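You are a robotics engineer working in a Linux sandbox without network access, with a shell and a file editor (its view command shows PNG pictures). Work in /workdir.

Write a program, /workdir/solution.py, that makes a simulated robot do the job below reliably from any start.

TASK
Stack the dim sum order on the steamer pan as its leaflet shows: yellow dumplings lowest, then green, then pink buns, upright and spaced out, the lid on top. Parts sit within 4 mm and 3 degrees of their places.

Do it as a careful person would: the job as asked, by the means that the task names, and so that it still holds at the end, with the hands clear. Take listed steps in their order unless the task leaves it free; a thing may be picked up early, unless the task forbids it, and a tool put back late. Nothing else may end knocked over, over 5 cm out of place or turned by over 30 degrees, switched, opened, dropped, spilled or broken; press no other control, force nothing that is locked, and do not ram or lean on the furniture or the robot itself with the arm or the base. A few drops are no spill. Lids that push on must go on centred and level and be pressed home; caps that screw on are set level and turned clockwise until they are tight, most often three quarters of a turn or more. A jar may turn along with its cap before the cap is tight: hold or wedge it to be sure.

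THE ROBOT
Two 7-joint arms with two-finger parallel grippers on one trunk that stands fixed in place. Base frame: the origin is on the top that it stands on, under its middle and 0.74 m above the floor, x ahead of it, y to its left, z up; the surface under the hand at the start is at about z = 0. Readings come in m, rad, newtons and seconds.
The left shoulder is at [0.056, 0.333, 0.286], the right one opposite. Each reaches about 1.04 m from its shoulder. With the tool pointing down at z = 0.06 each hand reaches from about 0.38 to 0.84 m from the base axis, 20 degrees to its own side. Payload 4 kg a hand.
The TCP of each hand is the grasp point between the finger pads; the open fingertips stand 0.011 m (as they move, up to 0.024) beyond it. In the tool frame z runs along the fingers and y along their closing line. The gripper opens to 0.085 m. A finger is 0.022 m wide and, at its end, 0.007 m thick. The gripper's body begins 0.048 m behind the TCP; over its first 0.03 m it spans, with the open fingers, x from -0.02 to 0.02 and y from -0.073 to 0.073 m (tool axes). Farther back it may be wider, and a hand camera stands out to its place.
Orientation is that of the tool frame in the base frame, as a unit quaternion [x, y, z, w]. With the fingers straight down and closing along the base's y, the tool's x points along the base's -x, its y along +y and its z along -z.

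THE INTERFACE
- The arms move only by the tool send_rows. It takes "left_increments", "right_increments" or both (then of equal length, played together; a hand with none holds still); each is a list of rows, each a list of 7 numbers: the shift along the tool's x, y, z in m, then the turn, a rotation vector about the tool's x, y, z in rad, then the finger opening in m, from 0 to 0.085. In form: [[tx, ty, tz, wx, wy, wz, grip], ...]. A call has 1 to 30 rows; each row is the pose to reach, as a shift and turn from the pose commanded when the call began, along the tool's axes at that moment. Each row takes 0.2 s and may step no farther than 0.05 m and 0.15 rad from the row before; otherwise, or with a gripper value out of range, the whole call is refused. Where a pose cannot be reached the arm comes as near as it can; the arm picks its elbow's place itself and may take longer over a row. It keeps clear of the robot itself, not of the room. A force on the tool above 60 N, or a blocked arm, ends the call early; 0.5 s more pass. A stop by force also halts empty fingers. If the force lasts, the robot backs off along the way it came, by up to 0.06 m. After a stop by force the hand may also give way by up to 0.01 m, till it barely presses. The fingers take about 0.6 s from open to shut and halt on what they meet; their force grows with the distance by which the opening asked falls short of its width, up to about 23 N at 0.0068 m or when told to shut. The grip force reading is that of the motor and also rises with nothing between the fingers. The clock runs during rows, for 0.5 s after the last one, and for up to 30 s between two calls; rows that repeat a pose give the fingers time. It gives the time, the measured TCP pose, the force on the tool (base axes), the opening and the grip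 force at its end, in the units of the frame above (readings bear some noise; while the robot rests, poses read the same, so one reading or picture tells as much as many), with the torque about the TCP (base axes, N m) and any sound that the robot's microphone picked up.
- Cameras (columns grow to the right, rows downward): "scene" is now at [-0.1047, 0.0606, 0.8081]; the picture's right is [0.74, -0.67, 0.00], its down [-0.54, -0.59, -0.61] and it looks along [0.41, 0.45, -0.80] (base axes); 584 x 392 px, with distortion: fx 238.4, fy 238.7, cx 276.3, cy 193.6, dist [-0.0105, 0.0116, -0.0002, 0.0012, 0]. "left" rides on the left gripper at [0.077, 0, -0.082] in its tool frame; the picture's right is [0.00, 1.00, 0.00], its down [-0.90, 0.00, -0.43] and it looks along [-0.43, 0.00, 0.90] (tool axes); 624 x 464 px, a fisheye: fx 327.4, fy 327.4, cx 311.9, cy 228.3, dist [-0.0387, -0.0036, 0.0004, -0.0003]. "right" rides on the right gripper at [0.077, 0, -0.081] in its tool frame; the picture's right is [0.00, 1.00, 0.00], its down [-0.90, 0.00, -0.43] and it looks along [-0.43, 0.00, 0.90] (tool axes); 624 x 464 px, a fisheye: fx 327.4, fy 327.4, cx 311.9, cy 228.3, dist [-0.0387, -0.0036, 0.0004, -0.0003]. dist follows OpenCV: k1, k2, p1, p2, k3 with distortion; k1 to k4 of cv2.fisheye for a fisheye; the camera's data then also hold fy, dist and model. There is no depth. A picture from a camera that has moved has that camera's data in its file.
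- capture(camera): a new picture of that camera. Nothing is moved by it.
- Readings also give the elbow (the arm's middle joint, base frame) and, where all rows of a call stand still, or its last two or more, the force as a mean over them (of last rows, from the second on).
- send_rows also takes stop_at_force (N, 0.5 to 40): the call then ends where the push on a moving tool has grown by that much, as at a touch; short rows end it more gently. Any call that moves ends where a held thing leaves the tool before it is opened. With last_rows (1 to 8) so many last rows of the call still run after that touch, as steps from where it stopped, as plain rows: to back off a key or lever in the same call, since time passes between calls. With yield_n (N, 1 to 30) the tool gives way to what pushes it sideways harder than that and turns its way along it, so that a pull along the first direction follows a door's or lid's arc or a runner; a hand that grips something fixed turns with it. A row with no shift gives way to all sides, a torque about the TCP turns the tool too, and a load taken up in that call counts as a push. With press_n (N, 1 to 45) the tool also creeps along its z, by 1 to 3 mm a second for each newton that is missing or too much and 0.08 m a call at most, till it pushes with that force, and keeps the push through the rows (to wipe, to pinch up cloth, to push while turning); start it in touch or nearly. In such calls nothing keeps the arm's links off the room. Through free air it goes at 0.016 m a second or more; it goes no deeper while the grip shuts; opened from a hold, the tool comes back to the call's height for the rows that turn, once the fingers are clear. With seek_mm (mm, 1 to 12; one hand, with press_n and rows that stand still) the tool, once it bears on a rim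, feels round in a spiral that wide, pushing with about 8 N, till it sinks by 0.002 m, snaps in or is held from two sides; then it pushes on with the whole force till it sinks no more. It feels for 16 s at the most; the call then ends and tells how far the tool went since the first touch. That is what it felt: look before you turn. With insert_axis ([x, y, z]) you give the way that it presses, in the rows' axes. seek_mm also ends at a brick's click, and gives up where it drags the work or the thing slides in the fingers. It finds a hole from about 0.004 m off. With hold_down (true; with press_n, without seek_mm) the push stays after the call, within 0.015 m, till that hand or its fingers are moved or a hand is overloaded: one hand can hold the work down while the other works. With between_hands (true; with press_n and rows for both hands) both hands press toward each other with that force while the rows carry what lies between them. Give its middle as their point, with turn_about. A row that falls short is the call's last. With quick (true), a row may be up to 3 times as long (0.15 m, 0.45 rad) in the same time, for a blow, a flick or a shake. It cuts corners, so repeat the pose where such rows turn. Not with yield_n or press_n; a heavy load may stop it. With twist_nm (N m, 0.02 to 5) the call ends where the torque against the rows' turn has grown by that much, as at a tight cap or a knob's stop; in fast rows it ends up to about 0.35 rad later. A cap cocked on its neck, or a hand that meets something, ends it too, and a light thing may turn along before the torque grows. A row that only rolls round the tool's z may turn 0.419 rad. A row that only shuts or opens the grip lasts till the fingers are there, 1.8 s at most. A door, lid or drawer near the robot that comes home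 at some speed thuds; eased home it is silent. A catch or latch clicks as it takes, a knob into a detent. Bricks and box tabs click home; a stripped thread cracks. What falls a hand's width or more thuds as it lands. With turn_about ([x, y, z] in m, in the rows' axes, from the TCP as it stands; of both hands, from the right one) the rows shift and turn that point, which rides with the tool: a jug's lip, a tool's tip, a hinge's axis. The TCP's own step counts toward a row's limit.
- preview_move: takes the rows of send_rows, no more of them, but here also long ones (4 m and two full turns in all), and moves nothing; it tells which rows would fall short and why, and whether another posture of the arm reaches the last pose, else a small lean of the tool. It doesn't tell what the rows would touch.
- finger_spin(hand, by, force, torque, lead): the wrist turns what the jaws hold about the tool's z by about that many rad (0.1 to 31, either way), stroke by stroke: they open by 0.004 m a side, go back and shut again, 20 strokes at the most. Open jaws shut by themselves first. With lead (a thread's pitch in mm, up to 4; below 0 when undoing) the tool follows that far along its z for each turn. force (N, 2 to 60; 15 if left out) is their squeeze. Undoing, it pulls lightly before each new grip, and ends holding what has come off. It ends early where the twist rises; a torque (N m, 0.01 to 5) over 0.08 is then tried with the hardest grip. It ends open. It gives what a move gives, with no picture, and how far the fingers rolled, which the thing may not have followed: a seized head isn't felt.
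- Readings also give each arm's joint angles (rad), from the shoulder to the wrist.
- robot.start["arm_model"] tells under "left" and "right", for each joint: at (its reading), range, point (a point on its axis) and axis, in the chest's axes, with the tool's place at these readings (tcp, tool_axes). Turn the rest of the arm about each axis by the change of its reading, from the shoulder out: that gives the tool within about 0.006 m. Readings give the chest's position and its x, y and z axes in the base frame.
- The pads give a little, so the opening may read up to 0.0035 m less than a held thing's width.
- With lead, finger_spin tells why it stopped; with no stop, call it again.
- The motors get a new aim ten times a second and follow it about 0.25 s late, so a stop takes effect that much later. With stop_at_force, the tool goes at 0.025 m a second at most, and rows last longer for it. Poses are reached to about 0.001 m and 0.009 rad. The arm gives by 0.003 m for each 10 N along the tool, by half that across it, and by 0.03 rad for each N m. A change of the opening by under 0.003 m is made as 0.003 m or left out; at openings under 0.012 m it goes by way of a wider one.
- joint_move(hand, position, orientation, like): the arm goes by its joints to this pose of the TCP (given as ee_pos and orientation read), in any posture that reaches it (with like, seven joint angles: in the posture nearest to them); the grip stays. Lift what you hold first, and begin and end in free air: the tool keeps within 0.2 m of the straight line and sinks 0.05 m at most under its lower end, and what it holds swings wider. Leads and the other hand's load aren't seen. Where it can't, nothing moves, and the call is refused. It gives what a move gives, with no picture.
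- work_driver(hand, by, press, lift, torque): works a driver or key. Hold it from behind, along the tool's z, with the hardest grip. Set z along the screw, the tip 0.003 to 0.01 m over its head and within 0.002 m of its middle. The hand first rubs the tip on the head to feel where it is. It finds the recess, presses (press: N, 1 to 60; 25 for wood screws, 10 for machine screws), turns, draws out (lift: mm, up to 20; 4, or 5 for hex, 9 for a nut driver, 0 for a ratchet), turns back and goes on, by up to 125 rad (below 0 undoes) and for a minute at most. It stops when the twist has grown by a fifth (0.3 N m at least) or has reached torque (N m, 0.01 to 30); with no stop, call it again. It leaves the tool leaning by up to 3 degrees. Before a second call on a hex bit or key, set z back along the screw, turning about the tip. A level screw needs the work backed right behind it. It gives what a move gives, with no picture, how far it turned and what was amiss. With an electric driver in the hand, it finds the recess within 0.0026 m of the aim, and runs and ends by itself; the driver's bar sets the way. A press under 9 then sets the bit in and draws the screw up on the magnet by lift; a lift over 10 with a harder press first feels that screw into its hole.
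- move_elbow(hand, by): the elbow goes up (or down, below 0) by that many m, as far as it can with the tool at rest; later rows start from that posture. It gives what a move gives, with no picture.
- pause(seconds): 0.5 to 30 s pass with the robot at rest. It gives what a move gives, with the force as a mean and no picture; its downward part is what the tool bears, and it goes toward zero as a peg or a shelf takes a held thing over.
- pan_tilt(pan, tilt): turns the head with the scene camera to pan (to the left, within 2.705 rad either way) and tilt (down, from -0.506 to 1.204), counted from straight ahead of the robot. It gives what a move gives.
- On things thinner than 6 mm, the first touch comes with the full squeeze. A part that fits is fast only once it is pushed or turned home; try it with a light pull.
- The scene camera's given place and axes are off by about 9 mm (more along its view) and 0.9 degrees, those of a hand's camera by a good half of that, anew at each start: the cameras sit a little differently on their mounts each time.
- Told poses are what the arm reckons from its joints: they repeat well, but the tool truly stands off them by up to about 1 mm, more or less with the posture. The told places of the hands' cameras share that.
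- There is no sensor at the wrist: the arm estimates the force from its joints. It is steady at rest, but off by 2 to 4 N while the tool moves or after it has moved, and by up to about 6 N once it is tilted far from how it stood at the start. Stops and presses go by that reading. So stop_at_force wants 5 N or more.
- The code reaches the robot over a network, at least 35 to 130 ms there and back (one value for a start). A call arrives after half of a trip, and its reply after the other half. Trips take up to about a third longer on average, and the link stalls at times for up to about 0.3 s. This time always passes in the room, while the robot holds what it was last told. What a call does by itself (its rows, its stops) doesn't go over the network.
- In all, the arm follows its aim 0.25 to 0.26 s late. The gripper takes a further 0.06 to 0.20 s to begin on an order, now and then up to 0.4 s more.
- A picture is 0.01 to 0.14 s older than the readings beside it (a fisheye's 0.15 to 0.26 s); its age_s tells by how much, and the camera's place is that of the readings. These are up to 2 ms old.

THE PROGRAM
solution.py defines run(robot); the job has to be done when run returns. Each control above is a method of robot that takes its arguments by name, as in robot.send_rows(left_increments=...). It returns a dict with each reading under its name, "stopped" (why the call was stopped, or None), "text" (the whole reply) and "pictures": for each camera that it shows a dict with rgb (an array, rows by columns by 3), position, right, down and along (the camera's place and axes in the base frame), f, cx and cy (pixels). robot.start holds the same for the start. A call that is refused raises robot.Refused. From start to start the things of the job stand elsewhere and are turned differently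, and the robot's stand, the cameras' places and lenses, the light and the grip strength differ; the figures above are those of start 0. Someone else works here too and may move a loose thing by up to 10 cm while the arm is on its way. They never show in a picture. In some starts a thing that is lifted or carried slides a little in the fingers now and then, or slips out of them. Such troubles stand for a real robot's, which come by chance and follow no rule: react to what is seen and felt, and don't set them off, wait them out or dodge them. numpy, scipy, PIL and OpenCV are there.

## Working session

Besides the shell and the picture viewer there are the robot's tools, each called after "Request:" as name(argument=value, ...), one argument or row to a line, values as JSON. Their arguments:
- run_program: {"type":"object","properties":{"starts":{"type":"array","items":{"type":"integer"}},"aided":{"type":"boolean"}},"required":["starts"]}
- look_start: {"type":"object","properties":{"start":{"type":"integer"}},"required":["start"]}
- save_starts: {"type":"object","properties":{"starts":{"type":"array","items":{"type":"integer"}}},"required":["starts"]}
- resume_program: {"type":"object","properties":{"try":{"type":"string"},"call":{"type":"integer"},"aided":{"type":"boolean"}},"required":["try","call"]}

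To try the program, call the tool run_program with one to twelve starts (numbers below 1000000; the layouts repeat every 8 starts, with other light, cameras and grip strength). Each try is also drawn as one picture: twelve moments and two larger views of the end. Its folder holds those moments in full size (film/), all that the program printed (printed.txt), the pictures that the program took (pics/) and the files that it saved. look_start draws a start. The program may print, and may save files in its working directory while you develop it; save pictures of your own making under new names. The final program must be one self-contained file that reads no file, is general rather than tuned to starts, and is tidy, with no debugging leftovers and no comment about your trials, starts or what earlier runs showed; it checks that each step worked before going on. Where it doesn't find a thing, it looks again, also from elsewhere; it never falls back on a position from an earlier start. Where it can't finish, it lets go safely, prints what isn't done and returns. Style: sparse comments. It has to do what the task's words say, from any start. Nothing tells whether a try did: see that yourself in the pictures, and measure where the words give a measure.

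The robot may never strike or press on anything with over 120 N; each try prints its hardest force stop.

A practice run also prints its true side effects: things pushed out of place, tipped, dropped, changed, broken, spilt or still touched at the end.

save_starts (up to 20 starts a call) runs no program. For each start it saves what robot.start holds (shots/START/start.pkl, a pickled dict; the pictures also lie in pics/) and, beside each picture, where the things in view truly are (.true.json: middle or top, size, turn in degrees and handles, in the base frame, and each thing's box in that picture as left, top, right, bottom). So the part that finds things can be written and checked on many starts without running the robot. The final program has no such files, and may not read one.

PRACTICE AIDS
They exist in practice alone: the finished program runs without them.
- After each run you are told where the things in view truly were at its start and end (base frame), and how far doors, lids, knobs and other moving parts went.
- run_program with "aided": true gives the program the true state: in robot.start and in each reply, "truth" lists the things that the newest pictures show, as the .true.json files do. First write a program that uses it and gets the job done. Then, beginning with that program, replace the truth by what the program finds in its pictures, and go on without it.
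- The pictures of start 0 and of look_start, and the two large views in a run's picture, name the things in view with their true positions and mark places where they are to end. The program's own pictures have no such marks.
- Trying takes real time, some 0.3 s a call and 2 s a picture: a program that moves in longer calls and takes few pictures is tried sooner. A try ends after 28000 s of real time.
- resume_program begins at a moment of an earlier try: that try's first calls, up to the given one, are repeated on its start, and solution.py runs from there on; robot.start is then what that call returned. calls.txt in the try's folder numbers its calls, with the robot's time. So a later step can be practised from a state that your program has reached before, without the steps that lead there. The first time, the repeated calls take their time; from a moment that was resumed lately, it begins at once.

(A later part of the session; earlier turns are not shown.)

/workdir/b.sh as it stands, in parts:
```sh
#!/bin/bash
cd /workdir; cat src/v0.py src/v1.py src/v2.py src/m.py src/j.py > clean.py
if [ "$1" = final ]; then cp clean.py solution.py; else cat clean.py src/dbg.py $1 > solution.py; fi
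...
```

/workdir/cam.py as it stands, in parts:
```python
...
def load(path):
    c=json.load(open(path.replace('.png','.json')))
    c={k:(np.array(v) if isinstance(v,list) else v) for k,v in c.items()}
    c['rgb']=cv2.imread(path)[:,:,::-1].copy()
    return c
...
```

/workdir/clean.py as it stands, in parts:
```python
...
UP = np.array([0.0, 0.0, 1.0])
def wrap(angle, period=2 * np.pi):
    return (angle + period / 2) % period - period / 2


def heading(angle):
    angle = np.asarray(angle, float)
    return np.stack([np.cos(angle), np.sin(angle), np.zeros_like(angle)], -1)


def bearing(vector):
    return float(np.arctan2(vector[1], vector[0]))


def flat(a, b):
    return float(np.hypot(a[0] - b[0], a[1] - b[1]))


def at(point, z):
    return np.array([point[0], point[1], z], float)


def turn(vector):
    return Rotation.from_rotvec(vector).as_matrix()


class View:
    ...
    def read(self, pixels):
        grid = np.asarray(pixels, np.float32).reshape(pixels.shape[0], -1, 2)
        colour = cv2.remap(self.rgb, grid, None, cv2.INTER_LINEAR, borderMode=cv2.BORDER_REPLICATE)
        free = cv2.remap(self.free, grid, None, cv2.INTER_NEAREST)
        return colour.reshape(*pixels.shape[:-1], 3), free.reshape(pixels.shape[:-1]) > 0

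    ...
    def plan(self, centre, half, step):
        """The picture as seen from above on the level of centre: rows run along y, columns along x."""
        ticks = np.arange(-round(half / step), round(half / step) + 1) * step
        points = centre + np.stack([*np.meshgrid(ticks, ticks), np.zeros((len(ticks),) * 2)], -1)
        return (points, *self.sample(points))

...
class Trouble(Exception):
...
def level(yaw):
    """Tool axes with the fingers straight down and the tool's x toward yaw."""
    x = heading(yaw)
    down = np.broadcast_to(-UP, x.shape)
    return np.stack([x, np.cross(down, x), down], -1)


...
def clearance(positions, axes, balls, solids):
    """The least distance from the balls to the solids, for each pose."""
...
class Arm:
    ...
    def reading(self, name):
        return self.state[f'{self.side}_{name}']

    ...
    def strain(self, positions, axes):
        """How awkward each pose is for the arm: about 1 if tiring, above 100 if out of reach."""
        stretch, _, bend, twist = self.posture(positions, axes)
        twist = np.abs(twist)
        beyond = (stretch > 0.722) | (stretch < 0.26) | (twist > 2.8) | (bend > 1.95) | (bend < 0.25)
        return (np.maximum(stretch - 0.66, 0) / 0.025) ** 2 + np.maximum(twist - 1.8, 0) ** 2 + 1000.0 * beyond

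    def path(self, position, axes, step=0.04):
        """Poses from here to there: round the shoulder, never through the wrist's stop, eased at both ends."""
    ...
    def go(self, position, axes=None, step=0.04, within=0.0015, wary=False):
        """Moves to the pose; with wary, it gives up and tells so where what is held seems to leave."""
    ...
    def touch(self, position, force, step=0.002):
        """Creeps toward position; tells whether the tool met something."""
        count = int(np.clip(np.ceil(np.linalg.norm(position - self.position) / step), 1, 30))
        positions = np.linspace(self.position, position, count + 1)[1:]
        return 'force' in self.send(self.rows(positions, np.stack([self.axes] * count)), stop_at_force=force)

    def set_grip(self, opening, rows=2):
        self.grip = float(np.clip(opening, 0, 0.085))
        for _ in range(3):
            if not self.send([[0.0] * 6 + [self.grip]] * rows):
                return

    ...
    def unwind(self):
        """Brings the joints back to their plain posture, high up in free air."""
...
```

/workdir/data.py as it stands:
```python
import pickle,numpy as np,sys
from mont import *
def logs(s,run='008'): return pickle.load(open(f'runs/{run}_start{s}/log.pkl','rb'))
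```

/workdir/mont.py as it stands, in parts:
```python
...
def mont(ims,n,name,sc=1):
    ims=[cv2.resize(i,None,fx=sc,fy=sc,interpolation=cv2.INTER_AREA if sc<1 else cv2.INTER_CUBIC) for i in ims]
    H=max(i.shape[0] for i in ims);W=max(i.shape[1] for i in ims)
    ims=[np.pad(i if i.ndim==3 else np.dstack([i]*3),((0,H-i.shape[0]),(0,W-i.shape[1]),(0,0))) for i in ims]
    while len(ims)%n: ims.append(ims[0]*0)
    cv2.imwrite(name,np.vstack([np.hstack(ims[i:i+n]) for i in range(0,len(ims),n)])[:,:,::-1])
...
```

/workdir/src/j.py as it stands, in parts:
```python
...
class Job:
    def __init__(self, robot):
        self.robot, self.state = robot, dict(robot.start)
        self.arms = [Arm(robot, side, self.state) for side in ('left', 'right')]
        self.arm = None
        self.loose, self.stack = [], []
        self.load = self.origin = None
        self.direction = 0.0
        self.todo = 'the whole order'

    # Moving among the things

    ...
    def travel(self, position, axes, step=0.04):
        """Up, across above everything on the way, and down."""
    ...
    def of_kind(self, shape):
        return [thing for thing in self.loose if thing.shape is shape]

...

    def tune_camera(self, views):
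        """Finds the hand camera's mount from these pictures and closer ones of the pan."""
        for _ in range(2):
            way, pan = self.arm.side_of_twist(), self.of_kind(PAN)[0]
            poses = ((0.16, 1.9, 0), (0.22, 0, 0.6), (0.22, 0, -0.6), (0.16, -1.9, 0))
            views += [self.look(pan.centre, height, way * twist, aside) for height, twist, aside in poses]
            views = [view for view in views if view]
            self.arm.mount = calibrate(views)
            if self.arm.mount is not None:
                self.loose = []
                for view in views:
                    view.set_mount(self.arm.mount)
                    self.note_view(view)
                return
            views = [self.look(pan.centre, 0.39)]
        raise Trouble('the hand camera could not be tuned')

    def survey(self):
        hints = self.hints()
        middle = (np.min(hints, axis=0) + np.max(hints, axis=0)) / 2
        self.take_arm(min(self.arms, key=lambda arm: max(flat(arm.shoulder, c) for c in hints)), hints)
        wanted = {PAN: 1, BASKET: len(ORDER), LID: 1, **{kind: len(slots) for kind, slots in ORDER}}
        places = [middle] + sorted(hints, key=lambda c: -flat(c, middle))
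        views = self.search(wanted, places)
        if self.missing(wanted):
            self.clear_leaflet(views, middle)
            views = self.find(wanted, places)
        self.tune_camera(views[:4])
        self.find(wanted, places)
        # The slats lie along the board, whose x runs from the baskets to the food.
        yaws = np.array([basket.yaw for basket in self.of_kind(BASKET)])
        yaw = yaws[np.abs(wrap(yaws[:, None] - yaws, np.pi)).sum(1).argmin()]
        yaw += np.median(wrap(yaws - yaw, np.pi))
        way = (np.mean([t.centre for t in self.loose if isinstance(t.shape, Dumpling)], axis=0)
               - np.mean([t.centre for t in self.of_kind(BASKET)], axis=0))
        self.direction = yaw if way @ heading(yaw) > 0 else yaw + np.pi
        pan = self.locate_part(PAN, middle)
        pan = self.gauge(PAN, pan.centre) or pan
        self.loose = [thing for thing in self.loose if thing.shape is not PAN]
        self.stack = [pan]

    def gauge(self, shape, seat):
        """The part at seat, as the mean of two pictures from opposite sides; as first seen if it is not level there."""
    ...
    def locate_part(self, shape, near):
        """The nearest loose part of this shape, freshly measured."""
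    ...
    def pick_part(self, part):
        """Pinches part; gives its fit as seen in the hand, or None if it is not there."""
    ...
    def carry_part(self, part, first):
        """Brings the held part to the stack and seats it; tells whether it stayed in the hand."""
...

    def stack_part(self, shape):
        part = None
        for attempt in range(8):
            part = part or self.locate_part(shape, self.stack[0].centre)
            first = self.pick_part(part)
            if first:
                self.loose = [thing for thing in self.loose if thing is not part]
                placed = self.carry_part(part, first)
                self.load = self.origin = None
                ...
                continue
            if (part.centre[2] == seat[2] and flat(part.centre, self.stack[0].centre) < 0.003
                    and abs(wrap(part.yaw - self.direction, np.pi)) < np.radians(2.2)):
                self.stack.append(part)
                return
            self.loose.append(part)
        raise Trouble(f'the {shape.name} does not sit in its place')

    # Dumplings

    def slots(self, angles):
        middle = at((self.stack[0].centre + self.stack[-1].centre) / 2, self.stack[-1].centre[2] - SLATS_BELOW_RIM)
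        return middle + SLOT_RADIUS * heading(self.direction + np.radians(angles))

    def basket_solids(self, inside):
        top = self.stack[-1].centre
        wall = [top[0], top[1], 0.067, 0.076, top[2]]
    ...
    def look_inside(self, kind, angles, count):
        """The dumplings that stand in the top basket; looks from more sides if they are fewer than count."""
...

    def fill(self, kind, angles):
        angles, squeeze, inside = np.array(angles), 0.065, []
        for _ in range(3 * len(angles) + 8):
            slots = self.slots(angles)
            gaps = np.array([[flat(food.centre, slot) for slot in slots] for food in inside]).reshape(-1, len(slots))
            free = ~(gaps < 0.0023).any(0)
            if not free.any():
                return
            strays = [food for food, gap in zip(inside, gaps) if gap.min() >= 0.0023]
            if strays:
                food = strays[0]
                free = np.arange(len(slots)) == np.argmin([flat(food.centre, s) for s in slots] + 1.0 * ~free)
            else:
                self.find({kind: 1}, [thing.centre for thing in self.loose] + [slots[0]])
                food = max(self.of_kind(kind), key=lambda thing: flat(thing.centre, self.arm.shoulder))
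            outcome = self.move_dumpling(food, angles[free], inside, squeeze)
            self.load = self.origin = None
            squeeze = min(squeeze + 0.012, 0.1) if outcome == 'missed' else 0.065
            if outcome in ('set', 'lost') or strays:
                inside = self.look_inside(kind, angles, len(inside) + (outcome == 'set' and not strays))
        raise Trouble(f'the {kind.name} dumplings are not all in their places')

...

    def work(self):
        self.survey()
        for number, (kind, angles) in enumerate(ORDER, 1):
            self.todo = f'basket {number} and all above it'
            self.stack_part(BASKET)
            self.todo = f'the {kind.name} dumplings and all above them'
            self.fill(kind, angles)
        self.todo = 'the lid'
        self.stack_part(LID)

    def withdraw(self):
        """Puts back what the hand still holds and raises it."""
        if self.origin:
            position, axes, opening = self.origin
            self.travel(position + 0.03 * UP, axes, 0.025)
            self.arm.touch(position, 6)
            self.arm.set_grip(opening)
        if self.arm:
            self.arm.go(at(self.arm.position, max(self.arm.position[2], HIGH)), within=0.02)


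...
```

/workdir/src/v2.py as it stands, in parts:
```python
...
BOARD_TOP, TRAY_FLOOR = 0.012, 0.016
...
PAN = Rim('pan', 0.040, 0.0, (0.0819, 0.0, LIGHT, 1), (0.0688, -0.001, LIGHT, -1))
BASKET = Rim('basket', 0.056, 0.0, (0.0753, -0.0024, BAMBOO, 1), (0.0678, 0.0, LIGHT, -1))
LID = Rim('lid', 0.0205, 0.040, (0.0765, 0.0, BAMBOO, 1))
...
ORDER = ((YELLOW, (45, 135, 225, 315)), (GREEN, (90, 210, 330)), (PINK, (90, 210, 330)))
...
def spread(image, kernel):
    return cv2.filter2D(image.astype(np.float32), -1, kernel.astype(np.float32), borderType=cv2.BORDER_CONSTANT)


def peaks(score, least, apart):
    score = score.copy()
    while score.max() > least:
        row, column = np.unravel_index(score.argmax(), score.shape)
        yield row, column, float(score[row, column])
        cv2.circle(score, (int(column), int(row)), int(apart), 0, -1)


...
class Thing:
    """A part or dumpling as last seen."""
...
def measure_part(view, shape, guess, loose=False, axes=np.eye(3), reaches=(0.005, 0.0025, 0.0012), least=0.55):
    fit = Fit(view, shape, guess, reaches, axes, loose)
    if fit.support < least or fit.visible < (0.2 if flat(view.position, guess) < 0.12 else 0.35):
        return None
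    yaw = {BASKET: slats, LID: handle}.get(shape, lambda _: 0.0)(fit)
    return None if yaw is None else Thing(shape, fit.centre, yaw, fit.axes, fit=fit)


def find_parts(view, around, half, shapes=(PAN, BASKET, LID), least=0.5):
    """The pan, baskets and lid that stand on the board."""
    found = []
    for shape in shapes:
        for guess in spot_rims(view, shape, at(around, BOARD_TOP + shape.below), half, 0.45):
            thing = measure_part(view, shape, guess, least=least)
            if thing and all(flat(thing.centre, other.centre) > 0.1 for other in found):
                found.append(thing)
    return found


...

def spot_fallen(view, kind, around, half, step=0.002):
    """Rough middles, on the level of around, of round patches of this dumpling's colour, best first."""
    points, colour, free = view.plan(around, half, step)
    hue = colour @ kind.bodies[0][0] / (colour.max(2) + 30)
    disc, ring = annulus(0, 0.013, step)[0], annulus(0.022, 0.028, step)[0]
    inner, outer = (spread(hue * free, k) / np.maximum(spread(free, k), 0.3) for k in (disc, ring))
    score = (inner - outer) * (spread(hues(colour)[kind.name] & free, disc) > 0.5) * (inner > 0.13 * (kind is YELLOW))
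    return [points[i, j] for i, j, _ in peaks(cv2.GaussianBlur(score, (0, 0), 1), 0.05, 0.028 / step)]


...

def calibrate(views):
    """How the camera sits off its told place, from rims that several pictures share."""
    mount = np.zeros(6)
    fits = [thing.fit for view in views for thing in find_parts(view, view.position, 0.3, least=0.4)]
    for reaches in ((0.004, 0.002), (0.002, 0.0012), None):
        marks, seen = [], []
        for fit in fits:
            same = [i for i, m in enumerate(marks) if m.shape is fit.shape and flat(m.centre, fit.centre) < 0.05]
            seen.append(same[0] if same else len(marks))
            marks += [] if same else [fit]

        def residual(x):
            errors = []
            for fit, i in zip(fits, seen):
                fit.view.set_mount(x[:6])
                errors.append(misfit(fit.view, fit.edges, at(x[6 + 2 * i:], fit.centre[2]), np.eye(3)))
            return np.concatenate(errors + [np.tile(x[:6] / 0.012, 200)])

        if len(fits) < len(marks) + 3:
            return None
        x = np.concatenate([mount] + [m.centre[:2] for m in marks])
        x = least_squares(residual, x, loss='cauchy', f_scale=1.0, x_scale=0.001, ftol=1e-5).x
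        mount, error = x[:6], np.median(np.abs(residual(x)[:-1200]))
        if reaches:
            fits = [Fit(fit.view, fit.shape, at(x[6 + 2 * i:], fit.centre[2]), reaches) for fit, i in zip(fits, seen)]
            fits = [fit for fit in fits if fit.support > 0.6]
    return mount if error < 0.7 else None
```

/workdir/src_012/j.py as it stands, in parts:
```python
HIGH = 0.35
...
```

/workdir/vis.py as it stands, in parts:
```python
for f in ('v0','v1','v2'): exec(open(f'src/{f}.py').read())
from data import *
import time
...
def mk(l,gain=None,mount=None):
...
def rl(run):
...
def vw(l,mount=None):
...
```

Request:
run_program(
  starts=[5,13,21,29],
  aided=true,
)

```text
start 5: the program ran to its end; ended at 80 s after 45 calls; force stops 0; side effects: none; picture: runs/032_start5/film.png
truly, at the start (base frame, m): dim sum basket middle [0.601, 0.106, 0.04], turned 78.0 degrees; pork dumpling middle [0.738, 0.605, 0.03], turned 79.0 degrees; pork dumpling middle [0.631, 0.702, 0.03], turned 179.0 degrees; pork dumpling middle [0.495, 0.653, 0.03], turned -131.0 degrees; dim sum basket middle [0.428, 0.13, 0.04], turned 79.0 degrees; chive dumpling middle [0.753, 0.677, 0.032], turned 79.0 degrees; chive dumpling middle [0.616, 0.629, 0.032], turned 129.0 degrees; chive dumpling middle [0.509, 0.726, 0.032], turned 179.0 degrees; dim sum basket middle [0.461, 0.302, 0.04], turned 79.0 degrees; peach bun middle [0.677, 0.617, 0.034], turned 79.0 degrees; peach bun middle [0.556, 0.641, 0.034], turned 129.0 degrees; peach bun middle [0.57, 0.714, 0.034], turned 179.0 degrees; dim sum lid middle [0.5, 0.504, 0.042], turned 79.0 degrees; staff t-shirt middle [0.301, -0.097, 0.044], its own corners (two of the hem, then the upper outer ends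) [[0.395, -0.106, 0.004], [0.287, -0.113, 0.002], [0.405, 0.014, 0.012], [0.358, -0.169, 0.001]], the middle of its top edge [0.199, -0.043, 0.005], 12% lying open; dim sum leaflet middle [0.564, 0.354, 0.089], turned 130.0 degrees; dim sum board middle [0.569, 0.393, 0.006], turned 79.0 degrees
truly, at the end (base frame, m): dim sum basket middle [0.601, 0.106, 0.04], turned 78.0 degrees; pork dumpling middle [0.738, 0.605, 0.03], turned 79.0 degrees; pork dumpling middle [0.692, 0.69, 0.03], turned 129.0 degrees; pork dumpling middle [0.631, 0.702, 0.03], turned 179.0 degrees; dim sum basket middle [0.428, 0.13, 0.04], turned 79.0 degrees; chive dumpling middle [0.753, 0.677, 0.032], turned 79.0 degrees; chive dumpling middle [0.616, 0.629, 0.032], turned 129.0 degrees; chive dumpling middle [0.509, 0.726, 0.032], turned 179.0 degrees; dim sum basket middle [0.461, 0.302, 0.04], turned 79.0 degrees; peach bun middle [0.677, 0.617, 0.034], turned 79.0 degrees; peach bun middle [0.556, 0.641, 0.034], turned 129.0 degrees; peach bun middle [0.57, 0.714, 0.034], turned 179.0 degrees; dim sum lid middle [0.5, 0.504, 0.042], turned 79.0 degrees; dim sum leaflet middle [0.564, 0.354, 0.089], turned 130.0 degrees; steamer pan middle [0.628, 0.381, 0.032], turned 79.0 degrees; dim sum board middle [0.569, 0.393, 0.006], turned 79.0 degrees
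Not done: the whole order (views 17 middle [0.577  0.4375 0.038 ] missing ['pink', 'lid', 'yellow', 'green', 'yellow', 'green', 'green', 'pink', 'yellow', 'pink', 'basket', 'basket', 'yellow']).
end t 79.9 calls 26 pics 17 elbow 0.103

start 13: the program ran to its end; ended at 85 s after 45 calls; force stops 0; side effects: none; picture: runs/032_start13/film.png
truly, at the start (base frame, m): dim sum basket middle [0.602, 0.106, 0.04], turned 78.0 degrees; pork dumpling middle [0.738, 0.605, 0.03], turned 79.0 degrees; pork dumpling middle [0.692, 0.689, 0.03], turned 129.0 degrees; pork dumpling middle [0.631, 0.702, 0.03], turned 179.0 degrees; pork dumpling middle [0.495, 0.653, 0.03], turned -131.0 degrees; dim sum basket middle [0.428, 0.13, 0.04], turned 79.0 degrees; chive dumpling middle [0.753, 0.677, 0.032], turned 79.0 degrees; chive dumpling middle [0.617, 0.629, 0.032], turned 129.0 degrees; chive dumpling middle [0.51, 0.726, 0.032], turned 179.0 degrees; dim sum basket middle [0.461, 0.302, 0.04], turned 79.0 degrees; peach bun middle [0.677, 0.617, 0.034], turned 79.0 degrees; peach bun middle [0.556, 0.641, 0.034], turned 129.0 degrees; peach bun middle [0.57, 0.714, 0.034], turned 179.0 degrees; dim sum lid middle [0.5, 0.504, 0.042], turned 79.0 degrees; staff t-shirt middle [0.301, -0.097, 0.044], its own corners (two of the hem, then the upper outer ends) [[0.395, -0.107, 0.004], [0.287, -0.113, 0.002], [0.405, 0.014, 0.012], [0.358, -0.169, 0.001]], the middle of its top edge [0.199, -0.043, 0.005], 12% lying open; dim sum leaflet middle [0.564, 0.353, 0.089], turned 130.0 degrees
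truly, at the end (base frame, m): dim sum basket middle [0.602, 0.106, 0.04], turned 78.0 degrees; pork dumpling middle [0.738, 0.605, 0.03], turned 79.0 degrees; pork dumpling middle [0.692, 0.689, 0.03], turned 129.0 degrees; pork dumpling middle [0.631, 0.702, 0.03], turned 179.0 degrees; dim sum basket middle [0.428, 0.13, 0.04], turned 79.0 degrees; chive dumpling middle [0.753, 0.677, 0.032], turned 79.0 degrees; chive dumpling middle [0.617, 0.629, 0.032], turned 129.0 degrees; chive dumpling middle [0.51, 0.726, 0.032], turned 179.0 degrees; dim sum basket middle [0.461, 0.302, 0.04], turned 79.0 degrees; peach bun middle [0.677, 0.617, 0.034], turned 79.0 degrees; peach bun middle [0.556, 0.641, 0.034], turned 129.0 degrees; peach bun middle [0.57, 0.714, 0.034], turned 179.0 degrees; dim sum lid middle [0.5, 0.504, 0.042], turned 79.0 degrees; dim sum leaflet middle [0.564, 0.353, 0.089], turned 130.0 degrees; dim sum board middle [0.569, 0.393, 0.006], turned 79.0 degrees; folded staff t-shirt middle [0.414, -0.383, 0.029], turned 80.0 degrees
Not done: the whole order (views 17 middle [0.5675 0.4105 0.038 ] missing ['yellow', 'yellow', 'green', 'lid', 'yellow', 'yellow', 'green', 'green', 'pink', 'pink', 'pink', 'basket', 'basket']).
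end t 84.6 calls 26 pics 17 elbow 0.099

start 21: the program ran to its end; ended at 83 s after 46 calls; force stops 0; side effects: none; picture: runs/032_start21/film.png
truly, at the start (base frame, m): dim sum basket middle [0.602, 0.106, 0.04], turned 78.0 degrees; pork dumpling middle [0.738, 0.605, 0.03], turned 79.0 degrees; pork dumpling middle [0.692, 0.689, 0.03], turned 129.0 degrees; pork dumpling middle [0.631, 0.702, 0.03], turned 179.0 degrees; pork dumpling middle [0.495, 0.653, 0.03], turned -131.0 degrees; dim sum basket middle [0.428, 0.13, 0.04], turned 79.0 degrees; chive dumpling middle [0.753, 0.677, 0.032], turned 79.0 degrees; chive dumpling middle [0.617, 0.629, 0.032], turned 129.0 degrees; chive dumpling middle [0.51, 0.726, 0.032], turned 179.0 degrees; dim sum basket middle [0.461, 0.302, 0.04], turned 79.0 degrees; peach bun middle [0.677, 0.617, 0.034], turned 79.0 degrees; peach bun middle [0.556, 0.641, 0.034], turned 129.0 degrees; peach bun middle [0.57, 0.714, 0.034], turned 179.0 degrees; dim sum lid middle [0.5, 0.504, 0.042], turned 79.0 degrees; dim sum leaflet middle [0.564, 0.353, 0.089], turned 130.0 degrees; staff t-shirt middle [0.301, -0.097, 0.044], its own corners (two of the hem, then the upper outer ends) [[0.395, -0.107, 0.004], [0.287, -0.113, 0.002], [0.405, 0.014, 0.012], [0.358, -0.169, 0.001]], the middle of its top edge [0.199, -0.043, 0.005], 12% lying open
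truly, at the end (base frame, m): dim sum basket middle [0.602, 0.106, 0.04], turned 78.0 degrees; pork dumpling middle [0.738, 0.605, 0.03], turned 79.0 degrees; pork dumpling middle [0.692, 0.689, 0.03], turned 129.0 degrees; pork dumpling middle [0.631, 0.702, 0.03], turned 179.0 degrees; dim sum basket middle [0.428, 0.13, 0.04], turned 79.0 degrees; chive dumpling middle [0.753, 0.677, 0.032], turned 79.0 degrees; chive dumpling middle [0.617, 0.629, 0.032], turned 129.0 degrees; dim sum basket middle [0.461, 0.302, 0.04], turned 79.0 degrees; peach bun middle [0.677, 0.617, 0.034], turned 79.0 degrees; peach bun middle [0.57, 0.714, 0.034], turned 179.0 degrees; dim sum leaflet middle [0.564, 0.353, 0.089], turned 130.0 degrees; dim sum board middle [0.569, 0.393, 0.006], turned 79.0 degrees; folded staff t-shirt middle [0.414, -0.383, 0.029], turned 80.0 degrees
Not done: the whole order (views 18 middle [0.5785 0.401  0.038 ] missing ['yellow', 'green', 'lid', 'yellow', 'yellow', 'yellow', 'green', 'green', 'pink', 'pink', 'pink', 'basket', 'lid']).
end t 82.8 calls 26 pics 18 elbow 0.100

start 29: the program ran to its end; ended at 77 s after 42 calls; force stops 0; side effects: none; picture: runs/032_start29/film.png
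truly, at the start (base frame, m): dim sum basket middle [0.602, 0.106, 0.04], turned 78.0 degrees; pork dumpling middle [0.738, 0.605, 0.03], turned 79.0 degrees; pork dumpling middle [0.692, 0.689, 0.03], turned 129.0 degrees; pork dumpling middle [0.631, 0.702, 0.03], turned 179.0 degrees; pork dumpling middle [0.495, 0.653, 0.03], turned -131.0 degrees; dim sum basket middle [0.428, 0.13, 0.04], turned 79.0 degrees; chive dumpling middle [0.753, 0.677, 0.032], turned 79.0 degrees; chive dumpling middle [0.617, 0.629, 0.032], turned 129.0 degrees; chive dumpling middle [0.51, 0.726, 0.032], turned 179.0 degrees; dim sum basket middle [0.461, 0.302, 0.04], turned 79.0 degrees; peach bun middle [0.677, 0.617, 0.034], turned 79.0 degrees; peach bun middle [0.556, 0.641, 0.034], turned 129.0 degrees; peach bun middle [0.57, 0.714, 0.034], turned 179.0 degrees; dim sum lid middle [0.5, 0.504, 0.042], turned 79.0 degrees; dim sum leaflet middle [0.564, 0.353, 0.089], turned 130.0 degrees; staff t-shirt middle [0.301, -0.097, 0.044], its own corners (two of the hem, then the upper outer ends) [[0.395, -0.107, 0.004], [0.287, -0.113, 0.002], [0.405, 0.014, 0.012], [0.358, -0.169, 0.001]], the middle of its top edge [0.199, -0.043, 0.005], 12% lying open
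truly, at the end (base frame, m): dim sum basket middle [0.602, 0.106, 0.04], turned 78.0 degrees; pork dumpling middle [0.738, 0.605, 0.03], turned 79.0 degrees; pork dumpling middle [0.692, 0.689, 0.03], turned 129.0 degrees; pork dumpling middle [0.631, 0.702, 0.03], turned 179.0 degrees; pork dumpling middle [0.495, 0.653, 0.03], turned -131.0 degrees; dim sum basket middle [0.428, 0.13, 0.04], turned 79.0 degrees; chive dumpling middle [0.753, 0.677, 0.032], turned 79.0 degrees; chive dumpling middle [0.617, 0.629, 0.032], turned 129.0 degrees; dim sum basket middle [0.461, 0.302, 0.04], turned 79.0 degrees; peach bun middle [0.677, 0.617, 0.034], turned 79.0 degrees; dim sum lid middle [0.5, 0.504, 0.042], turned 79.0 degrees; dim sum leaflet middle [0.564, 0.353, 0.089], turned 130.0 degrees; dim sum board middle [0.569, 0.393, 0.006], turned 79.0 degrees; folded staff t-shirt middle [0.414, -0.383, 0.029], turned 80.0 degrees
Not done: the whole order (views 17 middle [0.5995 0.4425 0.038 ] missing ['yellow', 'green', 'yellow', 'yellow', 'green', 'green', 'pink', 'pink', 'basket', 'basket', 'yellow', 'pink']).
end t 76.6 calls 23 pics 17 elbow 0.115
```

```bash
cd /workdir; python3 - <<'E'
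s=open('src/v2.py').read()
s=s.replace("thing = measure_part(view, shape, guess, least=least)\n","thing = measure_part(view, shape, guess, least=0.8 if shape is LID else 0.5)\n")
s=s.replace("shapes=(PAN, BASKET, LID), least=0.5):","shapes=(PAN, BASKET, LID)):").replace("view.position, 0.3, least=0.4)]","view.position, 0.3)]")
open('src/v2.py','w').write(s)
E
cat > src/v3.py <<'E'


# The leaflet's stand when it lies on its face: the corners of its panel, seen from the middle of its raised edge.
PANEL = np.array([[0.2, -0.21, -0.167], [0.2, 0.21, -0.167], [-0.097, 0.21, -0.167], [-0.097, -0.21, -0.167]])


def edge_map(views, around, half, step):
    """Edges on the level of around as complex numbers, at twice the angle of their normals, and where it is seen."""
    total = weights = 0
    for view in views:
        points, colour, free = view.plan(around, half, step)
        gy, gx = np.gradient(cv2.GaussianBlur(np.log(colour + 40), (0, 0), 0.8), axis=(0, 1))
        edge = ((gx + 1j * gy) ** 2).mean(2)
        rays = points - view.position
        weight = free * (rays[..., 2] / np.linalg.norm(rays, axis=2)) ** 8
        total, weights = total + weight * edge / (np.abs(edge) + 0.025 ** 2), weights + weight
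    return points, total / (weights + 0.01), weights > 0.05


def under(image, corners, step):
    """The image's mean under a line or polygon, for each place of that figure's origin."""
    size = int(np.abs(corners[:, :2]).max() / step) + 2
    kernel = np.zeros((2 * size + 1,) * 2, np.float32)
    cv2.fillPoly(kernel, [np.round(size + corners[:, :2] / step).astype(np.int32)], 1)
    return spread(image, kernel / kernel.sum())


def find_stand(views, around, step=0.004):
    """The middle of the raised edge, and the panel's direction, of a stand that has fallen onto the parts."""
    points, low, _ = edge_map(views, at(around, BOARD_TOP + BASKET.below + 0.004), 0.6, step)
    points, high, _ = edge_map(views, at(around, points[0, 0, 2] - PANEL[0, 2]), 0.6, step)
    found = []
    for yaw in np.radians(np.arange(0, 360, 2)):
        corners, score = PANEL @ turn(yaw * UP).T, 1
        lines = [(low, corners[[i - 1, i]]) for i in range(4)] + [(high, corners[:2] - corners[:2].mean(0))]
        for edges, line in lines:
            across = -np.real(edges * np.exp(-2j * bearing(line[1] - line[0])))
            score = score * np.maximum(under(cv2.GaussianBlur(across, (0, 0), 1), line, step), 0) ** 0.2
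        found.append((score.max(), points[np.unravel_index(score.argmax(), score.shape)], yaw))
    score, edge, yaw = max(found, key=lambda each: each[0])
    return score, edge, yaw
E
sed -i "s/('v0','v1','v2')/('v0','v1','v2','v3')/" vis.py; sed -i 's#src/v2.py src/m.py#src/v2.py src/v3.py src/m.py#' b.sh
cat > t30.py <<'E'
exec(open('vis.py').read())
ims=[]
for r in ('032_start5','032_start13','032_start21','032_start29','029_start55','029_start56','029_start62','012_start8'):
    L=rl(r); V=[vw(l,np.zeros(6)) for l in L if l['p'][2]>.3 and 'search' in l['who'] or l is L[0]]
    mid=np.array([.57,.42,0]) if r!='029_start55' else np.array([.45,0,0])
    t=time.time(); s,e,y=find_stand(V,mid); print(r,len(V),round(s,3),e,np.degrees(y),'%.1fs'%(time.time()-t))
    if r[:3]=='032':
        p,E,seen=edge_map(V,mid,.75,.004)
        im=np.stack([np.abs(E)*255]*3,-1); im[~seen]=(0,0,120); ims.append(im.astype(np.uint8)[::-1])
mont(ims,4,'v/a.png',1.2)
E
python3 t30.py
```

```text
032_start5 17 0.49 [0.514 0.316 0.239] 40.0 7.0s
032_start13 17 0.51 [0.514 0.316 0.239] 40.0 6.8s
032_start21 18 0.606 [0.514 0.312 0.239] 40.0 5.9s
032_start29 17 0.555 [0.518 0.316 0.239] 40.0 6.2s
029_start55 4 0.291 [ 0.466 -0.032  0.239] 126.0 5.1s
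029_start56 1 0.305 [0.566 0.544 0.239] 172.0 4.2s
029_start62 1 0.266 [0.622 0.448 0.239] 170.0 4.1s
012_start8 19 0.211 [0.554 0.496 0.239] 174.0 5.1s
```

View /workdir/v/a.png

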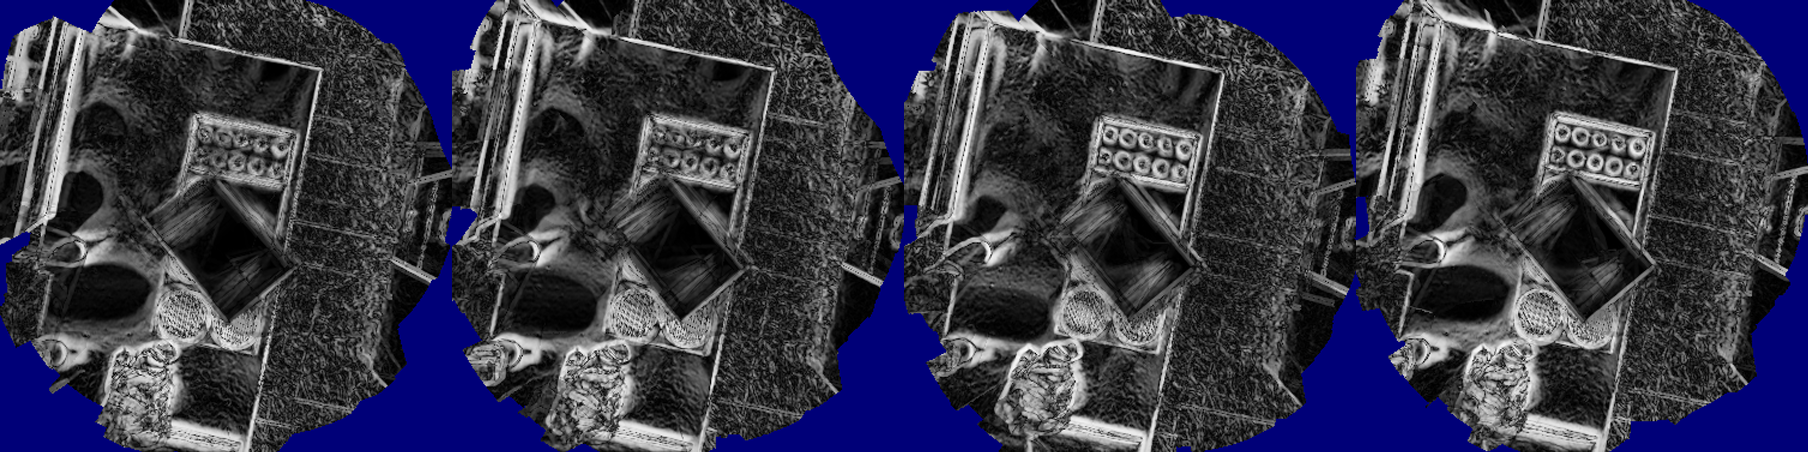

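```bash
cd /workdir; python3 - <<'E'
s=open('src/v3.py').read()
s=s.replace("""        gy, gx = np.gradient(cv2.GaussianBlur(np.log(colour + 40), (0, 0), 0.8), axis=(0, 1))
""","""        image = np.log(colour + 40)
        gy, gx = np.gradient(cv2.GaussianBlur(image, (0, 0), 0.8) - cv2.GaussianBlur(image, (0, 0), 2.5), axis=(0, 1))
""")
s+='''

def bare_top(views, foot, taken, step=0.004):
    """Places on the top around the arm's foot, and how far from each it is seen to be bare and not taken."""
    points, edges, seen = edge_map(views, at(foot, 0), 0.8, step)
    bare = (cv2.GaussianBlur(np.abs(edges), (0, 0), 1) < 0.3) & seen
    for x, y, _, radius, _ in taken:
        bare &= np.hypot(points[..., 0] - x, points[..., 1] - y) > radius
    room = step * cv2.distanceTransform(bare.astype(np.uint8), cv2.DIST_L2, 5)
    areas = cv2.connectedComponents((room > 0.015).astype(np.uint8))[1]
    near = np.linalg.norm(points - at(foot, 0), axis=2) < 0.15
    return points, room * np.isin(areas, areas[near & (areas > 0)])
'''
open('src/v3.py','w').write(s)
E
cat > t30.py <<'E'
exec(open('vis.py').read())
ims=[]
for r in ('032_start5','032_start13','032_start21','032_start29','029_start55','029_start56','029_start62','012_start8'):
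    L=rl(r); V=[vw(l,np.zeros(6)) for l in L if l['p'][2]>.3 and 'search' in l['who'] or l is L[0]]
    mid=np.array([.57,.42,0]) if r!='029_start55' else np.array([.45,0,0])
    t=time.time(); s,e,y=find_stand(V,mid); print(r,len(V),round(s,3),e,np.degrees(y),'%.1fs'%(time.time()-t))
    if r[:3]=='032':
        foot=np.array([.056,.333,0])
        p,E,seen=edge_map(V,foot,.8,.004)
        p,room=bare_top(V,foot,[[*(e+.05*heading(y))[:2],0,.22,0],[*foot[:2],0,.07,0]])
        im=np.stack([np.abs(E)*255]*3,-1); im[~seen]=(0,0,120); im[room>0,1]+=90; ims.append(im.clip(0,255).astype(np.uint8)[::-1,100:])
mont(ims,4,'v/a.png',1.3)
E
python3 t30.py
```

```text
032_start5 17 0.465 [0.514 0.316 0.239] 40.0 6.8s
032_start13 17 0.474 [0.514 0.316 0.239] 40.0 6.8s
032_start21 18 0.55 [0.514 0.312 0.239] 40.0 7.1s
032_start29 17 0.506 [0.514 0.316 0.239] 40.0 6.6s
029_start55 4 0.281 [ 0.47  -0.032  0.239] 126.0 6.1s
029_start56 1 0.237 [0.566 0.544 0.239] 172.0 5.1s
029_start62 1 0.219 [0.59  0.272 0.239] 168.0 5.1s
012_start8 19 0.202 [0.55  0.496 0.239] 174.0 6.0s
```

View /workdir/v/a.png

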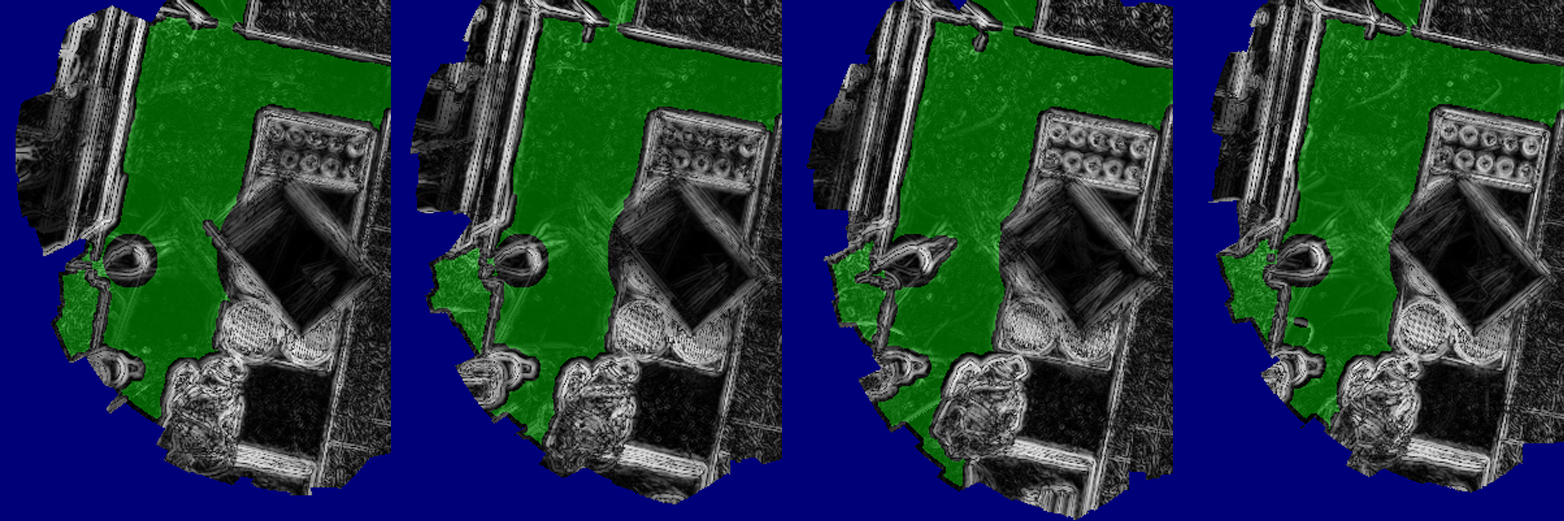

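```bash
cd /workdir; cat > t31.py <<'E'
import pickle,glob,numpy as np,re
N={'pork':'y','chive':'g','peach':'p'}
seen=set()
for d in sorted(glob.glob('runs/0*')):
    try: L=pickle.load(open(d+'/log.pkl','rb'))
    except: continue
    if len(L)<40 or len(L[0])!=8: continue
    st=int(re.findall(r'start(\d+)',d)[0])
    first=[]; out=[]
    for who,pic,tr,(p,R),op,t,mount,gain in L:
        for u in tr or []:
            n=N.get(u['name'].split()[0],u['name'].split()[-1]); 
            if n not in ('y','g','p','basket','lid','pan','tray','board','leaflet') : continue
            c=np.array(u['centre'])
            if c[2]>.045 and n!='leaflet': continue
            if any(m==n and np.linalg.norm(c-q)<.008 for m,q in first): continue
            if sum(m==n for m,q in first)>={'y':4,'g':3,'p':3,'basket':3}.get(n,1): out.append('%s t%d z%d d%d tilt%s'%(n,t,c[2]*1e3,min(np.linalg.norm(c-q) for m,q in first if m==n)*1e3,u.get('tilt')))
            first.append((n,c))
    if out: print(d[5:],out)
    seen.add(st)
print(sorted(seen))
E
python3 t31.py | cut -c1-200
```

```text
011_start10 ['basket t328 z40 d87 tilt0']
011_start8 ['y t127 z30 d30 tilt0']
012_start41 ['p t479 z34 d8 tilt0']
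021_start47 ['g t280 z32 d30 tilt0', 'basket t322 z40 d85 tilt0']
027_start10 ['p t144 z33 d36 tilt128', 'g t175 z31 d75 tilt137', 'p t175 z34 d65 tilt0', 'y t209 z27 d139 tilt92', 'y t246 z30 d55 tilt0', 'g t269 z28 d90 tilt0', 'lid t269 z42 d8 tilt0']
029_start56 ['y t155 z30 d11 tilt0']
029_start60 ['y t114 z30 d29 tilt0']
[8, 10, 33, 36, 38, 39, 41, 43, 47, 48, 49, 50, 51, 52, 54, 55, 56, 57, 59, 60, 62, 63]
```

```bash
cd /workdir; python3 - <<'E'
s=open('src/v2.py').read()
a=s.index('def spot_fallen'); b=s.index('def calibrate')
open('src/fallen.py','w').write('\n\n'+s[a:b])
s=s[:a]+s[b:]
open('src/v2.py','w').write(s)

s=open('src/v3.py').read()
s=s.replace("    return score, edge, yaw\n","    return (edge, yaw) if score > 0.33 else None\n")
a=s.index('def bare_top')
s=s[:a]+'''def berths(views, foot, taken, step=0.004):
    """Ways (cost, raised edge, direction) to lay the stand on the bare top around the arm's foot."""
    points, edges, seen = edge_map(views, at(foot, 0), 0.8, step)
    bare = (cv2.GaussianBlur(np.abs(edges), (0, 0), 1) < 0.3) & seen
    for centre, radius in taken:
        bare &= np.linalg.norm(points - at(centre, 0), axis=2) > radius
    room = step * cv2.distanceTransform(bare.astype(np.uint8), cv2.DIST_L2, 5)
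    areas = cv2.connectedComponents((room > 0.015).astype(np.uint8))[1]
    room *= np.isin(areas, areas[(np.linalg.norm(points - at(foot, 0), axis=2) < 0.15) & (areas > 0)])
    for yaw in np.radians(np.arange(0, 360, 5)):
        ease = under(1 - np.exp(-room / 0.015), PANEL @ turn(yaw * UP).T, step)
        for i, j, value in peaks(ease, 0.92, 0.05 / step):
            yield 200 * (1 - value), at(points[i, j], 0.004 - PANEL[0, 2]), yaw
'''
open('src/v3.py','w').write(s)

s=open('src/j.py').read()
a=s.index('    def tune_camera')
s=s[:a]+'''    def clear_leaflet(self, views, middle):
        """Where the leaflet's stand has fallen onto the parts, lifts it off and lays it on the bare top."""
        arm, stand = self.arm, find_stand(views, middle)
        if stand is None:
            return

        def grasp(edge, yaw, way):
            axes = turn(np.pi / 6 * heading(yaw + np.pi / 2)) @ level(yaw + way * np.pi / 2)
            return edge + 0.012 * axes[:, 2], axes

        edge, yaw = stand
        way = min((1, -1), key=lambda way: arm.strain(*grasp(edge, yaw, way)))
        position, axes = grasp(edge, yaw, way)
        ends = [(cost + arm.strain(*grasp(*berth, way)) + 2 * abs(wrap(berth[1] - yaw)), *grasp(*berth, way))
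                for cost, *berth in berths(views, arm.shoulder, [(edge + 0.05 * heading(yaw), 0.22), (arm.shoulder, 0.09)])]
        ends = [end[1:] for end in sorted(ends, key=lambda end: end[0]) if end[0] < 100]
        if not ends or arm.strain(position, axes) > 100:
            raise Trouble('the leaflet lies on the parts and cannot be laid aside')
        print('The leaflet lies on the parts; it is laid aside.')
        arm.grip = 0.06
        self.travel(position - 0.05 * axes[:, 2], axes)
        if arm.touch(position, 10, 0.005):
            raise Trouble('the edge of the leaflet was missed')
        arm.set_grip(0.0, 4)
        self.origin = position, axes, 0.06
        arm.go(position + 0.05 * UP, axes, 0.012, within=0.004)
        outline = (edge + np.linspace(PANEL, np.roll(PANEL, 1, 0), 12).reshape(-1, 3) @ turn(yaw * UP).T - position) @ axes
        balls = np.column_stack([outline, np.full(len(outline), 0.02)])
        columns = [[*each.shoulder[:2], -1, 0.06, 1] for each in self.arms]
        for end, axes in ends:
            above = at(end, arm.position[2])
            if arm.reading('opening') > 0.001 and clearance(*arm.path(above, axes), balls, columns).min() > 0:
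                arm.go(above, axes, 0.02, within=0.004)
                arm.go(end + 0.02 * UP, axes, 0.012, within=0.004)
                arm.touch(end - 0.002 * UP, 7)
                self.origin = None
                arm.set_grip(0.06)
                arm.go(arm.position - 0.06 * axes[:, 2], within=0.008)
                arm.go(at(arm.position, HIGH), within=0.02)
                self.loose = []
                return
        raise Trouble('the leaflet lies on the parts and cannot be laid aside')

'''+s[a:]
s=s.replace("""    def survey(self):
        hints = self.hints()
""","""    def survey(self):
        self.loose, hints = [], self.hints()
""")
s=s.replace("""                food = max(self.of_kind(kind), key=lambda thing: flat(thing.centre, self.arm.shoulder))
""","""                nearest = sorted(self.of_kind(kind), key=lambda thing: flat(thing.centre, slots[0]))[:free.sum()]
                food = max(nearest, key=lambda thing: flat(thing.centre, self.arm.shoulder))
""")
s=s.replace("""    def fill(self, kind, angles):
        angles, squeeze, inside = np.array(angles), 0.065, []
""","""    def fill(self, kind, angles):
        angles, squeeze = np.array(angles), 0.065
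        inside = self.look_inside(kind, angles, len(angles)) if self.again else []
""")
a=s.index('    def stack_part'); b=s.index('    # Dumplings')
s=s[:a]+'''    def move_part(self, part):
        """Takes part to the stack; tells whether it is there now."""
        first = self.pick_part(part)
        if not first:
            return flat(part.centre, self.stack[0].centre) < 0.05
        self.loose.remove(part)
        placed = self.carry_part(part, first)
        self.load = self.origin = None
        self.arm.set_grip(self.arm.reading('opening') + 0.006)
        self.arm.set_grip(0.022 if part.shape is BASKET else 0.03, 3)
        self.arm.go(self.arm.position + 0.045 * UP, step=0.02, within=0.004)
        return placed

    def stack_part(self, shape):
        there = self.again
        for _ in range(9):
            part = None
            if there:
                seat = self.seat(shape)
                self.loose = [thing for thing in self.loose if flat(thing.centre, seat) > 0.05] + [Thing(shape, seat)]
                part = self.gauge(shape, seat)
                self.loose[-1:] = [part] if part else []
                if (part and part.centre[2] == seat[2] and flat(part.centre, self.stack[0].centre) < 0.003
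                        and abs(wrap(part.yaw - self.direction, np.pi)) < np.radians(2.2)):
                    self.stack.append(self.loose.pop())
                    return
            there = self.move_part(part or self.locate_part(shape, self.stack[0].centre))
        raise Trouble(f'the {shape.name} does not sit in its place')

'''+s[b:]
a=s.index('    def work('); b=s.index('    def withdraw')
s=s[:a]+'''    def attempt(self, todo, step, *arguments):
        """Does a step; after trouble, begins it anew from what is then seen."""
        self.todo = todo
        for self.again in (False, True):
            try:
                return step(*arguments)
            except (Trouble, self.robot.Refused) as trouble:
                print(f'Trying again: {trouble}')
                self.withdraw()
                if self.arm:
                    self.arm.unwind()
        return step(*arguments)

    def work(self):
        self.attempt('the whole order', self.survey)
        for number, (kind, angles) in enumerate(ORDER, 1):
            self.attempt(f'basket {number} and all above it', self.stack_part, BASKET)
            self.attempt(f'the {kind.name} dumplings and all above them', self.fill, kind, angles)
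        self.attempt('the lid', self.stack_part, LID)

'''+s[b:]
s=s.replace("""            self.arm.set_grip(opening)
        if self.arm:""","""            self.arm.set_grip(opening)
            self.load = self.origin = None
        if self.arm:""")
s=s.replace("        self.todo = 'the whole order'\n\n    # Moving","        self.todo, self.again = None, False\n\n    # Moving")
open('src/j.py','w').write(s)
E
./b.sh; echo
```

```text
(no output)
```

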